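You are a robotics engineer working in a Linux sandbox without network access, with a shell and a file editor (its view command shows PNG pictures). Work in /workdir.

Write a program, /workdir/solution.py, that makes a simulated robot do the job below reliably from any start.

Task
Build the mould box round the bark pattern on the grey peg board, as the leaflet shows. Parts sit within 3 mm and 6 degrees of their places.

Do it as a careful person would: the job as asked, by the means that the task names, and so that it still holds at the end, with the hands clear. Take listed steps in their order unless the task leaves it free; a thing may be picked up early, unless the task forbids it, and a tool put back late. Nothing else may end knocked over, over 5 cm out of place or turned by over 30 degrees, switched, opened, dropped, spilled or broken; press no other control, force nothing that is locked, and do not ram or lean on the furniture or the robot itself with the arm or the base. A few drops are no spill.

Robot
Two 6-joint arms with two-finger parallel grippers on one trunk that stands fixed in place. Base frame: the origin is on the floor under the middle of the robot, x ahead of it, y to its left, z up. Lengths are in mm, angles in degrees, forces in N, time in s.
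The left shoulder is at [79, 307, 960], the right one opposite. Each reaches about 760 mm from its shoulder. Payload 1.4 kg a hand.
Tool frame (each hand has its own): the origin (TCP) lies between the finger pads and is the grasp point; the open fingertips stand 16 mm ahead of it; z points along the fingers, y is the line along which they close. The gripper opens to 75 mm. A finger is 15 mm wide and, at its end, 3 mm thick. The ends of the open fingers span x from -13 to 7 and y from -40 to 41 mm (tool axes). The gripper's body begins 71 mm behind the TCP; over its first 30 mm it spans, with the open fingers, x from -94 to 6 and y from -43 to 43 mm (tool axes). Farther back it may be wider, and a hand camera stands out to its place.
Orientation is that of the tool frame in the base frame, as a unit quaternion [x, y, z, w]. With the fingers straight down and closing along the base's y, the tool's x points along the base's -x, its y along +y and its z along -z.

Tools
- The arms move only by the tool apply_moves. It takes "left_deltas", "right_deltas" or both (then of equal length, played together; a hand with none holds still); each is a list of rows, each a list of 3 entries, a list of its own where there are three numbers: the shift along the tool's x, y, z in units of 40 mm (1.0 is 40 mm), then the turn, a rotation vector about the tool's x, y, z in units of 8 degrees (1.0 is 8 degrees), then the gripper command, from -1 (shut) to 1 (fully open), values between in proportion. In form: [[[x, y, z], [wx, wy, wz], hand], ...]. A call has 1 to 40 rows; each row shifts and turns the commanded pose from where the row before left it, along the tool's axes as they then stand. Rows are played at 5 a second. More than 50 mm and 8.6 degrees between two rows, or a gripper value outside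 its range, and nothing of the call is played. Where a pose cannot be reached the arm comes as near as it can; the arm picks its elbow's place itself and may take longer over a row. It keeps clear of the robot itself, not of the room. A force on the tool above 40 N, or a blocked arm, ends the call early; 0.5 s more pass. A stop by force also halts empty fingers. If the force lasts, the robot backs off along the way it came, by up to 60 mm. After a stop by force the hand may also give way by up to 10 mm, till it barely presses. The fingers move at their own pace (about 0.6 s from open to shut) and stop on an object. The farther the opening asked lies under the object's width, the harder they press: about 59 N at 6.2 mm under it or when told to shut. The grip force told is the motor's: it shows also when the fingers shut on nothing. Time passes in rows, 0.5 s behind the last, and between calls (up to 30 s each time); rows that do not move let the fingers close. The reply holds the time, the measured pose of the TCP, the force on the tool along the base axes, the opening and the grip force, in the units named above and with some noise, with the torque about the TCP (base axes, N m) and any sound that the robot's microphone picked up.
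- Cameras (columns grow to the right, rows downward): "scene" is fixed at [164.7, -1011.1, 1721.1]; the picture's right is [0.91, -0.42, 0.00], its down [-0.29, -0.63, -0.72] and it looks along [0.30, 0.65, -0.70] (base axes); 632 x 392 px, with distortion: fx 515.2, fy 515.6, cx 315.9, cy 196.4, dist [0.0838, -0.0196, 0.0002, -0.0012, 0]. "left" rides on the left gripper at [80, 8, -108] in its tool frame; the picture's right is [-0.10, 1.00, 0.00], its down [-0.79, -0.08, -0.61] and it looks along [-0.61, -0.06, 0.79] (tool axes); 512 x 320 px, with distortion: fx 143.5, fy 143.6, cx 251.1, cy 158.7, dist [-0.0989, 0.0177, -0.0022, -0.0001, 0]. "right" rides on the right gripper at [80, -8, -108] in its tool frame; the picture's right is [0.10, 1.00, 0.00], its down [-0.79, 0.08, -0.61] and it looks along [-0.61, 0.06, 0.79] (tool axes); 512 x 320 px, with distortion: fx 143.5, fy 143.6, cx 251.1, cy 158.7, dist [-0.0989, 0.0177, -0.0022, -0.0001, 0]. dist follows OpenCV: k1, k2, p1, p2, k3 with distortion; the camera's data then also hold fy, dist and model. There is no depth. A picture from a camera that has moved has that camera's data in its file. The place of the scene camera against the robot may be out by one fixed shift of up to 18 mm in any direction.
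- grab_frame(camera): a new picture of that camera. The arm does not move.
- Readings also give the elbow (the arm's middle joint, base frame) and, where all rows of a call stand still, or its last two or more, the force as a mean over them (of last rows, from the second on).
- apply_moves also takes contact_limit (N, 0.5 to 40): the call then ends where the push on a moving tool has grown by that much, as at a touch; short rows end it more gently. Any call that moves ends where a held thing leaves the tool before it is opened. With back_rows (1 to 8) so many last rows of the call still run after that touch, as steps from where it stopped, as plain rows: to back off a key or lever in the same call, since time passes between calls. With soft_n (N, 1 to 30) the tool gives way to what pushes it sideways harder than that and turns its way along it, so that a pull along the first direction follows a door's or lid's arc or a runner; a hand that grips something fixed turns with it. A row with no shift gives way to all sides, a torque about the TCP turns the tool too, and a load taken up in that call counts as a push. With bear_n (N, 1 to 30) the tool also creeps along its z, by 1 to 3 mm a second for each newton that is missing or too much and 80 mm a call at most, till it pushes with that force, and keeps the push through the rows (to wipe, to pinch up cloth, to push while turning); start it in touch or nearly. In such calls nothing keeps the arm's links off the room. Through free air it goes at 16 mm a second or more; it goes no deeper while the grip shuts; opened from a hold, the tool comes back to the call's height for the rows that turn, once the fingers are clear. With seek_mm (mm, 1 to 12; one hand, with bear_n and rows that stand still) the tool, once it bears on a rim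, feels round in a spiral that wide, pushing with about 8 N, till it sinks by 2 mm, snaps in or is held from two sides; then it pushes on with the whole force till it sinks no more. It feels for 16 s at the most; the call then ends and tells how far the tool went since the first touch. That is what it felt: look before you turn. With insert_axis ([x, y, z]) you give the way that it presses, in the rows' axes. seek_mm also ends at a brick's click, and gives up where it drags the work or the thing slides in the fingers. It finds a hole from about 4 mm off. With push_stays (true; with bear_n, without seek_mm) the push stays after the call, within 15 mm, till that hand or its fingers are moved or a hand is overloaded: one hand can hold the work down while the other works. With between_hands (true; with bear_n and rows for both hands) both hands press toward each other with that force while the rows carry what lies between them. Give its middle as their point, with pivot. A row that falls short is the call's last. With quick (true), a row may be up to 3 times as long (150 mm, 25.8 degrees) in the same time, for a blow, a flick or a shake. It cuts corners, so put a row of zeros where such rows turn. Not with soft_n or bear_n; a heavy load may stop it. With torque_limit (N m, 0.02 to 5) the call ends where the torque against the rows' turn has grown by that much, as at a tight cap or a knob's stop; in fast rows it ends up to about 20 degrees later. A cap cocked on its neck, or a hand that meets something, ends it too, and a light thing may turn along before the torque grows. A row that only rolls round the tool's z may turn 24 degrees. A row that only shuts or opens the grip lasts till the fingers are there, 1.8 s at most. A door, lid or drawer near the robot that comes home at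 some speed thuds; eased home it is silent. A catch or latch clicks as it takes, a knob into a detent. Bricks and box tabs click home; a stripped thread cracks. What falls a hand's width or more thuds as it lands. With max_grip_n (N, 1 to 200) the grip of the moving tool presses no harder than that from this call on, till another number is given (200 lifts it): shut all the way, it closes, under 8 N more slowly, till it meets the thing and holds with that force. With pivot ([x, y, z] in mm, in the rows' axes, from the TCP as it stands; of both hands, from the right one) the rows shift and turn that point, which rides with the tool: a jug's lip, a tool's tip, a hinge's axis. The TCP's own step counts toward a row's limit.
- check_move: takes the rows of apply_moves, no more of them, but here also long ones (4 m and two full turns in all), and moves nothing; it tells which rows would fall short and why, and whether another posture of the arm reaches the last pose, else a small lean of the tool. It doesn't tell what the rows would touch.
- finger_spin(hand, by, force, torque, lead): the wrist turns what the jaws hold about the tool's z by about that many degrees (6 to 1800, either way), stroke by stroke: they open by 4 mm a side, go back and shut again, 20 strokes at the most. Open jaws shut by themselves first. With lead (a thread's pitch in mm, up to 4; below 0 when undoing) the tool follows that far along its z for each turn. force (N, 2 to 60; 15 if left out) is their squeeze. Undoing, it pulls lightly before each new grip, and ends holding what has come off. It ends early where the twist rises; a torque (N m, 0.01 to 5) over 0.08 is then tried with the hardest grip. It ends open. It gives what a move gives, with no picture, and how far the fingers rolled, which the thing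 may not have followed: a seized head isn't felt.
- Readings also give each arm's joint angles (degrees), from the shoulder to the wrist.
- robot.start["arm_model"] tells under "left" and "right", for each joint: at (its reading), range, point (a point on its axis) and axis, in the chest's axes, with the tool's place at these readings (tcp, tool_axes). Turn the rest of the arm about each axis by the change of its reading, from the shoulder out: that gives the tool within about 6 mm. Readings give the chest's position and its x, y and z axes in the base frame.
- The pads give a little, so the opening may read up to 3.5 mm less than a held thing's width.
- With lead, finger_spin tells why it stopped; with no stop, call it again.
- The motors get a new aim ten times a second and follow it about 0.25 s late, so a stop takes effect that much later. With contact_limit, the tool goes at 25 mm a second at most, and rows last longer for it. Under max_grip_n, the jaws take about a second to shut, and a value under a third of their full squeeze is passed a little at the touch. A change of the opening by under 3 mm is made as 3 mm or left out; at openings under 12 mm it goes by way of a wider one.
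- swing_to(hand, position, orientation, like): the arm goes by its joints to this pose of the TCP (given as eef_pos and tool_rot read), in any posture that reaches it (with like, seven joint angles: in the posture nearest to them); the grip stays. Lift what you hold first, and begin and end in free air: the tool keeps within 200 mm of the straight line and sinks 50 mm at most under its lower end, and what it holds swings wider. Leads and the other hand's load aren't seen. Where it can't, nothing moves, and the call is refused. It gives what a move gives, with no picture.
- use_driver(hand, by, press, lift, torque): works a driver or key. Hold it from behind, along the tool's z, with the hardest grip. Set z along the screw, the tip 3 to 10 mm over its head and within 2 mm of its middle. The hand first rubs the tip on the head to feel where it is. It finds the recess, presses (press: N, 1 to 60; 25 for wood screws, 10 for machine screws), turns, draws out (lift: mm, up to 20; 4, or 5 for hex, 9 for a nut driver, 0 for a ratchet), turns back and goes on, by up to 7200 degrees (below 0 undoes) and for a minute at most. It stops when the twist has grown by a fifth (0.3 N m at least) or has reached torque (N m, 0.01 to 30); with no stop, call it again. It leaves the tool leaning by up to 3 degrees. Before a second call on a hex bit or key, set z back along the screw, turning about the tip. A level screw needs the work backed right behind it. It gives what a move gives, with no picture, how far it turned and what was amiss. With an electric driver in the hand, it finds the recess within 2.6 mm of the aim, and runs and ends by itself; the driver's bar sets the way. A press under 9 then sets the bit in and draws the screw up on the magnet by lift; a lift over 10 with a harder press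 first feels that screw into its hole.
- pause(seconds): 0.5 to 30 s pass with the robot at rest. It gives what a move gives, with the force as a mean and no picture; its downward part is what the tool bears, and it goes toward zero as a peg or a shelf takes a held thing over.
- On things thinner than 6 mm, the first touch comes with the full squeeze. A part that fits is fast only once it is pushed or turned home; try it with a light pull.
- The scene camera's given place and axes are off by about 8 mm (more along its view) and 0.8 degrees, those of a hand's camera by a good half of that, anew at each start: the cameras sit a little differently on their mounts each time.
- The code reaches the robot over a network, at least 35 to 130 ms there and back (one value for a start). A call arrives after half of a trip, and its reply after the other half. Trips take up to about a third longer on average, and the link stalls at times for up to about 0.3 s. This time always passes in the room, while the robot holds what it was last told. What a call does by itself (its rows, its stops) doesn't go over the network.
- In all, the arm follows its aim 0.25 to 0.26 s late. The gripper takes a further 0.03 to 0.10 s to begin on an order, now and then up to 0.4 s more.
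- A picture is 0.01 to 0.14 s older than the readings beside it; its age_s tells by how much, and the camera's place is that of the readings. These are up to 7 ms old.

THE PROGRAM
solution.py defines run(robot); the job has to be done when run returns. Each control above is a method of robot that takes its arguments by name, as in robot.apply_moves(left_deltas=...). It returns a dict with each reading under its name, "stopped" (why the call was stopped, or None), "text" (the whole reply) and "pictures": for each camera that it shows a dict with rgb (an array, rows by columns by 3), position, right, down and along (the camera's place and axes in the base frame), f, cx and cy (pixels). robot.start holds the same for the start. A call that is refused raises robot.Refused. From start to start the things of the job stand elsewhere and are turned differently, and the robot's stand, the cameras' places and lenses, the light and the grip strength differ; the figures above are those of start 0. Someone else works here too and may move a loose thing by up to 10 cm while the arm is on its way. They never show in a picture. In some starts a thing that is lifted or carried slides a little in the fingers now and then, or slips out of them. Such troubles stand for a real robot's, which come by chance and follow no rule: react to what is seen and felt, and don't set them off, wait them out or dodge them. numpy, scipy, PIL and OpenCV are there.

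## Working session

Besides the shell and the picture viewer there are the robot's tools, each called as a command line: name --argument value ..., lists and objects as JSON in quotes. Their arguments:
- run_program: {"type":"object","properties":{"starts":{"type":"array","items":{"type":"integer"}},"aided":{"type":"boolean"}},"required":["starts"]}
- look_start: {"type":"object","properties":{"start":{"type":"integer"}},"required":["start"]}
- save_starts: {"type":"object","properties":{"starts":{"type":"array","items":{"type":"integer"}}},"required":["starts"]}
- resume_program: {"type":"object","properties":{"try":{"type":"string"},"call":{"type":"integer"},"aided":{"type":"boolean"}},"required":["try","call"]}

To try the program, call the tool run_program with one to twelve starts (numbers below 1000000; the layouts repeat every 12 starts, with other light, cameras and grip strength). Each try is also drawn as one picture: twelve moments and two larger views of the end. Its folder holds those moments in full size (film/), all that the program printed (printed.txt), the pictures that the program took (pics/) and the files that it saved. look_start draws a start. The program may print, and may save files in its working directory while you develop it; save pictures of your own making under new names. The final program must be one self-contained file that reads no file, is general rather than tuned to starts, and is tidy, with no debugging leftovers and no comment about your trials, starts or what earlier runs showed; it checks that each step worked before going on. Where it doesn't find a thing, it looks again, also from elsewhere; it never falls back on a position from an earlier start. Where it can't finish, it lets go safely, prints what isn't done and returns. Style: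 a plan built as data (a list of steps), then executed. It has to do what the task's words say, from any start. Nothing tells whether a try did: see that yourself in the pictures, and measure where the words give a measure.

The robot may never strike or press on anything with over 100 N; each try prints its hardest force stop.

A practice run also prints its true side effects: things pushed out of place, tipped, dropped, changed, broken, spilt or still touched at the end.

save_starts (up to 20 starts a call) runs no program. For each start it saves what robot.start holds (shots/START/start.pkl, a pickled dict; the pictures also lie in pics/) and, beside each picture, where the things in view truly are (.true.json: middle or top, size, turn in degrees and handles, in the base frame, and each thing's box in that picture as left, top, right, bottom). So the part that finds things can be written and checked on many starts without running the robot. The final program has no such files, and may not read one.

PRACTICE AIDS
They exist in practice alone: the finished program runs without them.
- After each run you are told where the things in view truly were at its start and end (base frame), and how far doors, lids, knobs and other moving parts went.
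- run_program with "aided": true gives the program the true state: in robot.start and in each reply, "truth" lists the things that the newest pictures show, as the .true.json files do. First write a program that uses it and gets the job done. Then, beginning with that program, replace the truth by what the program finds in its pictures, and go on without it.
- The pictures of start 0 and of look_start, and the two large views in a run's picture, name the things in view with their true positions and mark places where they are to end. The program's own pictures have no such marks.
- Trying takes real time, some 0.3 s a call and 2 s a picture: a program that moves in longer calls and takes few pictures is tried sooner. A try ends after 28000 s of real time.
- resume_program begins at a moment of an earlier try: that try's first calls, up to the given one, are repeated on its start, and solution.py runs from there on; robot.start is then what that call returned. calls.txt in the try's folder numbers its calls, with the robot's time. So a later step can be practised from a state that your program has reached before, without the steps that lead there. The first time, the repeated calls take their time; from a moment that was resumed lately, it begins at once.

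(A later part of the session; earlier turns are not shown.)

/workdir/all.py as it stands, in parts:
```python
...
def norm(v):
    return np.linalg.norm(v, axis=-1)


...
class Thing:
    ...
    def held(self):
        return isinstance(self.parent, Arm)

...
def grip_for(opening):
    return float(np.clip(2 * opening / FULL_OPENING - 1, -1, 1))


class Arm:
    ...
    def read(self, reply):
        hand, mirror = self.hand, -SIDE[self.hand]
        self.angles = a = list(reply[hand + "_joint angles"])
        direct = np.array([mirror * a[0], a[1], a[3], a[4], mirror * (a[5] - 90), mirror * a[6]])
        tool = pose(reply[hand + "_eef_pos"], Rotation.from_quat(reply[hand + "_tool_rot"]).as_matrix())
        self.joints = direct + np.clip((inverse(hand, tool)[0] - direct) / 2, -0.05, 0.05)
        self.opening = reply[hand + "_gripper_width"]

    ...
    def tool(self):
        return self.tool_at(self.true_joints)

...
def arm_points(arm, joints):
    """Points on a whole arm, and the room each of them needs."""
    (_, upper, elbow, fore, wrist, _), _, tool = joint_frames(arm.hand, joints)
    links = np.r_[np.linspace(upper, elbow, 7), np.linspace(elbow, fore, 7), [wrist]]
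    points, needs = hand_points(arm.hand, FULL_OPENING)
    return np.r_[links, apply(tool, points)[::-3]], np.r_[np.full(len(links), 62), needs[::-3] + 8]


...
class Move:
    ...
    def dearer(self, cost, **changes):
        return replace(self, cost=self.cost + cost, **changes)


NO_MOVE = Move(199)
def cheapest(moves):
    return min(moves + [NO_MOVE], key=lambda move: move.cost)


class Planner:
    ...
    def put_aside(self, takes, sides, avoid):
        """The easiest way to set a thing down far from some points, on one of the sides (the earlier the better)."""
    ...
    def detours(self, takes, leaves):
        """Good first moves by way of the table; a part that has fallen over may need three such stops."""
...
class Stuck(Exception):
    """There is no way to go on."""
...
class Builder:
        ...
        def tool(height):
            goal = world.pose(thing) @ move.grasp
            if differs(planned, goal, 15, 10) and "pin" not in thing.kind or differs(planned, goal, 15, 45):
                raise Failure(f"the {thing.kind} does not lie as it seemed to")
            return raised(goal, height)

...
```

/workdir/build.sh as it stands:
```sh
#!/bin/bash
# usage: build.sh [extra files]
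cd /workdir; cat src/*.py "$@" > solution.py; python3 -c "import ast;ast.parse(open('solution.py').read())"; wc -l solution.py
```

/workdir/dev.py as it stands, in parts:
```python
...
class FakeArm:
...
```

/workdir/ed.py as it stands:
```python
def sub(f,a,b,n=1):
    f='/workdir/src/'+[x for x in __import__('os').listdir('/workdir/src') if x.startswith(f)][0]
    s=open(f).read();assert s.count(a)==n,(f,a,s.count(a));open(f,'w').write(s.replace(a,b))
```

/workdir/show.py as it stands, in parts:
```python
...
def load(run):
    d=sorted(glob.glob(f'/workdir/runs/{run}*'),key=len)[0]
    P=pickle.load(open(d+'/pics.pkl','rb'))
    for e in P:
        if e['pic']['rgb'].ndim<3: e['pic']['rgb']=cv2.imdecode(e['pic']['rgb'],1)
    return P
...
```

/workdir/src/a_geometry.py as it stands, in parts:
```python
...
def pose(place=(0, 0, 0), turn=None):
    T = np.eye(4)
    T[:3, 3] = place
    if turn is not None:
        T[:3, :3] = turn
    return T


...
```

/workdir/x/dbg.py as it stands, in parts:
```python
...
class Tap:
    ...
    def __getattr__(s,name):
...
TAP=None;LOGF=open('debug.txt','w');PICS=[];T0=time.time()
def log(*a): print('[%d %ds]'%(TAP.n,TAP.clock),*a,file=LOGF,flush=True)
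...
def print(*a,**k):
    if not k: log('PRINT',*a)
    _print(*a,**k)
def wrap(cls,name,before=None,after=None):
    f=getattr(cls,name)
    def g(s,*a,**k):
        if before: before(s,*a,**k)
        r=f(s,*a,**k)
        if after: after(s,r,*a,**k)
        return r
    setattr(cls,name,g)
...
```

```bash
cd /workdir && for s in 132 134 140; do echo == $s; grep -v "cands\|votes" runs/031_start$s/debug.txt | grep -B7 -A2 "held back\|cannot" | cut -c1-170 | tail -34; done
```

```text
== 132
[424 812s]   pic 86 r board0:0.87   
[428 818s]   pic 87 r board0:0.91   
[428 818s] ADOPT post12 [ 724.2 -409.2  754.3] yaw -90 tilt 90
[428 818s]       truth {'centre': [688.0, -410.0, 755.0], 'yaw': -86.0, 'tilt': 90} est centre [ 691.2 -410.6  754.4]
[428 818s] PICK post12 right [ 724.2 -409.2  754.3] yaw -90 tilt 90 pitch 35>-55 tcp [-4.9  0.  49.4] cost 24.9 -> [420.  100.  739.4] yaw 120 tilt 0 stage
[432 852s]   pic 88 r post12:0.63   
[435 855s]   pic 89 r post12:0.69   
[436 857s] PRINT Setback: the right arm is held back.
[436 857s] PICK post12 right [ 724.9 -409.5  754.7] yaw -137 tilt 89 pitch 49>-40 tcp [-3.9  0.  24.6] cost 20.0 -> [420.  100.  739.5] yaw 120 tilt 0 stage
[442 876s]   pic 90 r post12:0.61   
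--
[482 939s]   pic 98 r board0:0.82 post12:0.57   
[488 947s]   settled [-0.4 -0.6 -1. ] rot [0.2 0.2 0.1] 
[489 948s]   hold 29.5 [-3.8  0.7 -3.6 -0.4 -0.7 -0. ]
[492 951s]   pic 99 r board0:0.81 post12:0.61  inhand [-3.6  0.1 -3.5 -0.1 -0.4  0.1] err [-1.1  0.5  1.9] tilt 1/1
[497 962s]   watch (array([459.3,  63.4, 870.5]), '224')
[500 963s]   pic 100 r board0:0.80,0.81 post12:0.63,0.78  inhand [-3.4 -0.  -4.1 -0.1 -0.2  0. ] err [0.5 0.  1.4] tilt 1/1
[504 969s]   pic 102 r board0:0.77,0.75 post12:0.62,0.57  inhand [-3.4 -0.  -4.  -0.3 -0.2  0.1] err [-0.4  0.2  1.4] tilt 0/1
[507 973s] PRINT Setback: the right arm is held back.
[508 974s] ONWARD 9.228208693466453 [526.  -89.8 761. ] yaw -174 tilt 0 True
[515 987s]   watch (array([458.2,  62.5, 869.5]), '224')
== 134
[331 586s]   pressed [-0.5 -0.2 -2.1] lag [-0.1  0.9 -0.4 -0.3  0.5 -0.3] F [-6.3, -5.1, 1.1] open 29.5
[332 587s]   pressed [-0.1  0.7 10. ] lag [-0.2  1.9  0.3 -1.4  0.6 -0.2] F [-10.9, -6.9, 3.6] open 29.5
[338 592s]   pic 68 r board0:0.81,0.89 post11:0.68,0.78   
[338 592s]   SEATED post11 [ 0.2 -0.5  0.8 -0.1 -0.2  0.1]
[338 592s] PICK post12 right [ 688.4 -115.5  739.9] yaw -30 tilt 0 pitch 65>65 tcp [  0.  -10.   60.6] cost 13.7 -> [413.3  93.7 761.4] yaw -78 tilt 0 seat
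[344 631s]   pic 70 r board0:0.74 post12:0.66   
[347 634s]   pic 71 r board0:0.73 *post9:0.33 post12:0.57 *post10:0.77   
[348 636s] PRINT Setback: the right arm is held back.
[348 636s] PICK post9 right [ 512.1 -154.6  757. ] yaw 7 tilt 95 pitch 25>30 tcp [ 9.5 -0.  50.5] cost 21.5 -> [ 411.5 -371.9  754.2] yaw -105 tilt 90 stage
[353 672s]   pic 72 r board0:0.86 *post9:0.34   
--
[542 950s]   settled [-0.8  0.2 -2.8] rot [-0.2  0.4  0.1] 
[543 951s]   pressed [-0.9  0.1 11.8] lag [-0.1  1.3  0.8 -2.2 -0.3  0. ] F [8.2, -3.4, 5.3] open 29.5
[546 952s]   pic 116 l board0:0.87,0.77 post9:0.60,0.79  inhand [0.2 0.  0.4 0.8 1.  1.4] err [ 1.2 -0.3  1.2] tilt 0/179
[551 957s]   pic 118 l board0:0.86,0.75 post9:0.62,0.82  inhand [0.1 0.  0.5 0.8 1.  1.5] err [ 1.  -0.1  1.5] tilt 1/179
[558 965s]   settled [ 0.6 -0.1 -1.2] rot [ 0.3 -0.2 -0. ] 
[559 967s]   pressed [ 1.2 -1.1 13.1] lag [-0.2  1.4  0.7 -1.6 -0.5 -0.3] F [4.1, -1.4, 5.3] open 29.5
[562 968s]   pic 120 l board0:0.88,0.76 post9:0.62,0.78  inhand [   2.4   -0.     6.1  120.4 -125.   -45.6] err [0.6 0.1 1.3] tilt 179/179
[563 970s] PRINT Setback: the left arm cannot reach that far.
[564 971s] ONWARD 32.52438701612669 [340.  -60.  805.1] yaw 165 tilt 180 False
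[571 1003s]   watch (array([ 489.6, -107.7,  868.2]), '237')
== 140
[480 943s]   SEATED post11 [ 0.2  0.   0.7  0.3 -0.3  0.2]
[480 943s] PICK post12 right [ 583.4 -328.5  756.9] yaw -61 tilt 88 pitch 32>30 tcp [ 0.  -9.5 50.5] cost 19.8 -> [291.5  68.1 755.9] yaw -15 tilt 90 stage
[489 981s]   pic 101 r post12:0.49   
[492 984s]   pic 102 r post12:0.42   
[496 990s]   settled [ 1.  -0.2  0.9] rot [ 0.1 -0.3 -0.1] 
[497 991s]   hold 29.6 [1.5 1.  0.3 0.1 0.4 0. ]
[500 994s]   pic 103 r post12:0.61  inhand [  10.1    0.1   17.  -155.4   -0.6   90.3] err [-0.   0.8 -0.6] tilt 91/92
[501 996s] PRINT Setback: the right arm cannot get there.
[502 997s] ONWARD 24.357846192527845 [ 500.  -307.   755.9] yaw 0 tilt 90 False
[506 1029s]   watch (array([ 312.8, -144.3,  873.7]), '340')
```

```bash
cd /workdir && grep -l "meet the other" runs/0[23]*/debug.txt; cat > t.py <<'E'
from show import *
import re
def gap(a,b):
    A=FakeArm(a['h']);B=FakeArm(b['h'])
    p,n=arm_points(A,a['joints']);q,m=arm_points(B,b['joints'])
    D=norm(p[:,None]-q)-n[:,None]-m;i,j=np.unravel_index(D.argmin(),D.shape)
    return D.min(),(i,p[i].round(),n[i],j,q[j].round(),m[j])
allg=[]
for d in sorted(glob.glob('runs/02[5-9]_*')+glob.glob('runs/031_*')):
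    try: P=pickle.load(open(d+'/pics.pkl','rb'))
    except: continue
    bad=[int(x) for x in re.findall(r'\[(\d+) \d+s\].*meet the other',open(d+'/debug.txt').read())]
    for a,b in zip(P,P[1:]):
        if b['call']==a['call']+1:
            g=gap(a,b);hit=any(0<=c-b['call']<4 for c in bad);allg.append(g[0])
            if hit or g[0]<22: print(d,b['call'],hit,round(g[0]),g[1])
print(len(allg),np.percentile(allg,[1,5,10,25,50]))
E
python3 t.py 2>&1 | cut -c1-190 | tail -30
```

```text
runs/022_start42/debug.txt
runs/023_start54/debug.txt
runs/028_start98/debug.txt
runs/031_start143/debug.txt
runs/027_start86 516 False 21 (np.int64(125), array([473.,  38., 921.]), np.float64(10.0), np.int64(130), array([498.,   6., 927.]), np.float64(10.0))
runs/027_start86 533 False 18 (np.int64(125), array([476.,  38., 940.]), np.float64(10.0), np.int64(114), array([492.,   4., 938.]), np.float64(10.0))
runs/027_start95 305 False 21 (np.int64(122), array([ 449., -176.,  925.]), np.float64(10.0), np.int64(129), array([ 426., -142.,  928.]), np.float64(10.0))
runs/027_start95 455 False 21 (np.int64(130), array([403., -44., 946.]), np.float64(10.0), np.int64(113), array([387.,  -7., 937.]), np.float64(10.0))
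runs/027_start95 459 False 20 (np.int64(114), array([396., -44., 925.]), np.float64(10.0), np.int64(113), array([387.,  -7., 937.]), np.float64(10.0))
runs/028_start102 437 False 20 (np.int64(129), array([435.,  17., 948.]), np.float64(10.0), np.int64(117), array([400.,  -1., 948.]), np.float64(10.0))
runs/028_start102 441 False 19 (np.int64(117), array([443.,   0., 898.]), np.float64(10.0), np.int64(141), array([410., -18., 908.]), np.float64(10.0))
runs/028_start102 457 False 19 (np.int64(117), array([444.,  -0., 900.]), np.float64(10.0), np.int64(141), array([410., -17., 909.]), np.float64(10.0))
runs/028_start102 468 False 19 (np.int64(117), array([446.,   1., 916.]), np.float64(10.0), np.int64(129), array([411., -13., 925.]), np.float64(10.0))
runs/028_start102 742 False 21 (np.int64(125), array([494., -79., 948.]), np.float64(10.0), np.int64(122), array([ 470., -112.,  944.]), np.float64(10.0))
runs/028_start106 178 False 18 (np.int64(149), array([397., -64., 949.]), np.float64(10.0), np.int64(113), array([433., -52., 940.]), np.float64(10.0))
runs/028_start106 182 False 19 (np.int64(121), array([399., -60., 907.]), np.float64(10.0), np.int64(141), array([437., -52., 910.]), np.float64(10.0))
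runs/028_start106 195 False 15 (np.int64(121), array([402., -62., 926.]), np.float64(10.0), np.int64(113), array([433., -52., 939.]), np.float64(10.0))
runs/028_start107 560 False 20 (np.int64(130), array([436., -80., 944.]), np.float64(10.0), np.int64(113), array([423., -42., 940.]), np.float64(10.0))
runs/028_start107 588 False 20 (np.int64(130), array([ 472., -114.,  963.]), np.float64(10.0), np.int64(113), array([459., -76., 959.]), np.float64(10.0))
runs/028_start107 601 False 18 (np.int64(114), array([ 469., -112.,  957.]), np.float64(10.0), np.int64(113), array([459., -76., 959.]), np.float64(10.0))
runs/028_start98 1146 False 17 (np.int64(126), array([395.,  44., 968.]), np.float64(10.0), np.int64(137), array([371.,  73., 967.]), np.float64(10.0))
runs/029_start119 353 False 20 (np.int64(129), array([ 435., -160.,  931.]), np.float64(10.0), np.int64(114), array([ 450., -198.,  933.]), np.float64(10.0))
runs/029_start119 674 False 19 (np.int64(114), array([ 467., -113.,  961.]), np.float64(10.0), np.int64(113), array([455., -76., 958.]), np.float64(10.0))
runs/031_start142 257 False 21 (np.int64(121), array([398., -59., 906.]), np.float64(10.0), np.int64(129), array([437., -52., 915.]), np.float64(10.0))
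runs/031_start142 272 False 13 (np.int64(121), array([404., -61., 927.]), np.float64(10.0), np.int64(113), array([434., -48., 928.]), np.float64(10.0))
runs/031_start143 548 True 28 (np.int64(44), array([ 358., -188.,  949.]), np.float64(15.0), np.int64(113), array([ 404., -162.,  945.]), np.float64(10.0))
2368 [22.82 27.16 30.06 35.32 43.33]
```

```bash
cd /workdir && python3 - <<'E'
from ed import sub
sub('e','''# The hand's corners and its camera, the room they need, and the front and top of the robot's trunk.
BULGES = np.array([[-94, -48, -71], [-94, 48, -71], [6, -48, -71], [6, 48, -71], [80, 0, -108]], float)
BULGE_ROOM, TRUNK_FRONT, TRUNK_TOP = np.array([15, 15, 15, 15, 32]), 168, 854''','''# The hand's corners, its camera and the wrist, the room they need, and the front and top of the robot's trunk.
BULGES = np.array([[-94, -48, -71], [-94, 48, -71], [6, -48, -71], [6, 48, -71], [80, 0, -108], [-44, 0, -166]], float)
BULGE_ROOM, TRUNK_FRONT, TRUNK_TOP = np.array([15, 15, 15, 15, 32, 45]), 168, 854''')
sub('g','''        if move.cost > 16 and leaves:
            move = cheapest([move] + self.detours([held], leaves))
        if move is NO_MOVE:
            return self.put_aside([held], part.sides''','''        holds = [held, held.dearer(5, grasp=held.grasp @ pose(-4 * Z))]  # if the fingertips meet the table first
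        if move.cost > 16 and leaves:
            move = cheapest([move] + self.detours(holds, leaves))
        if move is NO_MOVE:
            return self.put_aside(holds, part.sides''')
import glob,re
from collections import Counter
C=Counter();N=0
for d in sorted(glob.glob('runs/0[123]*/debug.txt')):
    if '024_start64' in d: continue
    last=None;n=0;N+=1;k=0
    for l in open(d):
        if ' PICK ' in l: last=l.split()[3];k+=1;pics=0
        if last and ' pic ' in l: pics+=1
        if '!!' in l and 'left the tool' in l and 'practice' not in l: C[re.sub(r'\d','',last)]+=1;print(d[5:18],last,'pick#',k,'pics',pics,l.split('stopped')[1][:10],end=' | ')
print(N,C)
E
grep -n "def joint_frames" -B22 -A22 src/a_geometry.py | sed -n 1,50p
```

```text
014_start15/d pattern9 pick# 1 pics 2  in row 6  | 014_start17/d pattern9 pick# 1 pics 2  in row 7  | 014_start17/d post4 pick# 6 pics 3  in row 5  | 022_start42/d post11 pick# 8 pics 3  in row 5  | 022_start45/d pattern6 pick# 1 pics 3  in row 9  | 024_start66/d post12 pick# 7 pics 3  in row 5  | 024_start70/d post12 pick# 5 pics 3  in row 5  | 024_start70/d post12 pick# 8 pics 3  in row 5  | 025_start66/d post11 pick# 3 pics 2  in row 7  | 025_start66/d post11 pick# 6 pics 3  in row 5  | 026_start76/d longW1 pick# 68 pics 4  in row 5  | 026_start79/d post12 pick# 5 pics 3  in row 4  | 026_start82/d post10 pick# 6 pics 3  in row 4  | 026_start83/d post11 pick# 7 pics 3  in row 4  | 027_start84/d post10 pick# 2 pics 3  in row 8  | 027_start94/d pattern6 pick# 2 pics 3  in row 4  | 028_start96/d post11 pick# 4 pics 3  in row 6  | 028_start98/d post12 pick# 6 pics 3  in row 6  | 028_start98/d post9 pick# 25 pics 8  in row 5  | 028_start99/d post9 pick# 3 pics 3  in row 5  | 031_start140/ post12 pick# 6 pics 3  in row 5  | 115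 Counter({'post': 16, 'pattern': 4, 'longW': 1})
112-    return rz(yaw) @ ry(180 - pitch)
113-
114-
115-def level_grid(xs, ys, z):
116-    """Points at a height, with a row for each of the ys."""
117-    return np.stack(np.meshgrid(xs, ys, [float(z)]), -1)[:, :, 0]
118-
119-
120-# ----------------------------------------------------------------------- kinematics
121-
122-SIDE = {"right": -1, "left": 1}
123-UPPER_ARM, FOREARM, WRIST, SHOULDER_OUT, ELBOW_ZERO = 264.0, 252.24, 74.0, 20.0, 13.765
124-WRIST_TO_TCP = np.array([44.0, 0.0, 166.3])
125-JOINT_LOW = np.array([-140, -85, 27, -86, -84, -116])
126-JOINT_HIGH = np.array([140, 115, 170, 86, 84, 116])
127-SPANS = np.arange(UPPER_ARM + FOREARM - 2.5, 0, -1)[::-1]
128-
129-
130-def shoulder(hand):
131-    return np.array([60.0, 300.0 * SIDE[hand], 960.0])
132-
133-
134:def joint_frames(hand, q):
135-    """A point on each joint's axis, the axes, and the tool's pose."""
136-    base, turret = shoulder(hand), rz(q[0])
137-    upper = base + SHOULDER_OUT * turret[:, 0]
138-    elbow = upper + UPPER_ARM * turret @ ry(q[1])[:, 2]
139-    fore = elbow + FOREARM * turret @ ry(q[1] + q[2] - ELBOW_ZERO)[:, 2]
140-    link = turret @ ry(q[1] + q[2] + q[3])
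141-    wrist = fore + WRIST * link[:, 2]
142-    R = link @ rx(q[4]) @ rz(q[5])
143-    points = np.array([base, upper, elbow, fore, wrist, wrist])
144-    axes = np.array([UP, turret[:, 1], turret[:, 1], turret[:, 1], link[:, 0], R[:, 2]])
145-    return points, axes, pose(wrist + R @ WRIST_TO_TCP, R)
146-
147-
148-def forward(hand, q):
149-    return joint_frames(hand, q)[2]
150-
151-
152-def stretch(span):
153-    """How nearly the arm is stretched, from 0 to 1, at a span from shoulder to wrist."""
154-    return np.exp((span - UPPER_ARM - FOREARM) / 9)
155-
156-
```

```bash
cd /workdir && cat > x/inj3.py <<'E'


# ======== development only: lets the pattern fall in practice, to try the recovery
INJ=dict(rng=None,armed=None,n=0)
def _picked(s,r,m):
    if INJ['rng'] is None: INJ['rng']=np.random.default_rng(int(np.asarray(TAP.start['pictures']['scene']['rgb']).sum())%99991)
    if m.thing.kind=='pattern' and INJ['n']<3: INJ['armed']=[m.arm,m.width,int(INJ['rng'].integers(3,9)),INJ['n']==1];INJ['n']+=1
wrap(Builder,'pick',after=_picked)
def _moves(s,**k):
    f=Tap.__getattr__(s,'apply_moves')
    if INJ['armed'] and (key:=INJ['armed'][0].hand+'_deltas') in k:
        arm,width,n,later=INJ['armed'];z=[0,0,0]
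        if later: INJ['armed'][3]=False;return f(**k)
        INJ['armed']=None
        o=dict(f(**{key:k[key][:n]+[[z,z,grip_for(width+7)]]*2+[[z,z,-1]]*2}));o['stopped']='stopped: (practice drop) the held thing left the tool'
        log('   !! injected drop',arm.tool[:3,3]);return o
    return f(**k)
Tap.apply_moves=_moves
def _done(s,r,t,seat,play):
    if t.kind=='pattern': raise Stuck('(practice) all drops recovered')
wrap(World,'fasten',after=_done)
E
./build.sh x/dbg.py x/inj3.py
```

```text
2588 solution.py
```

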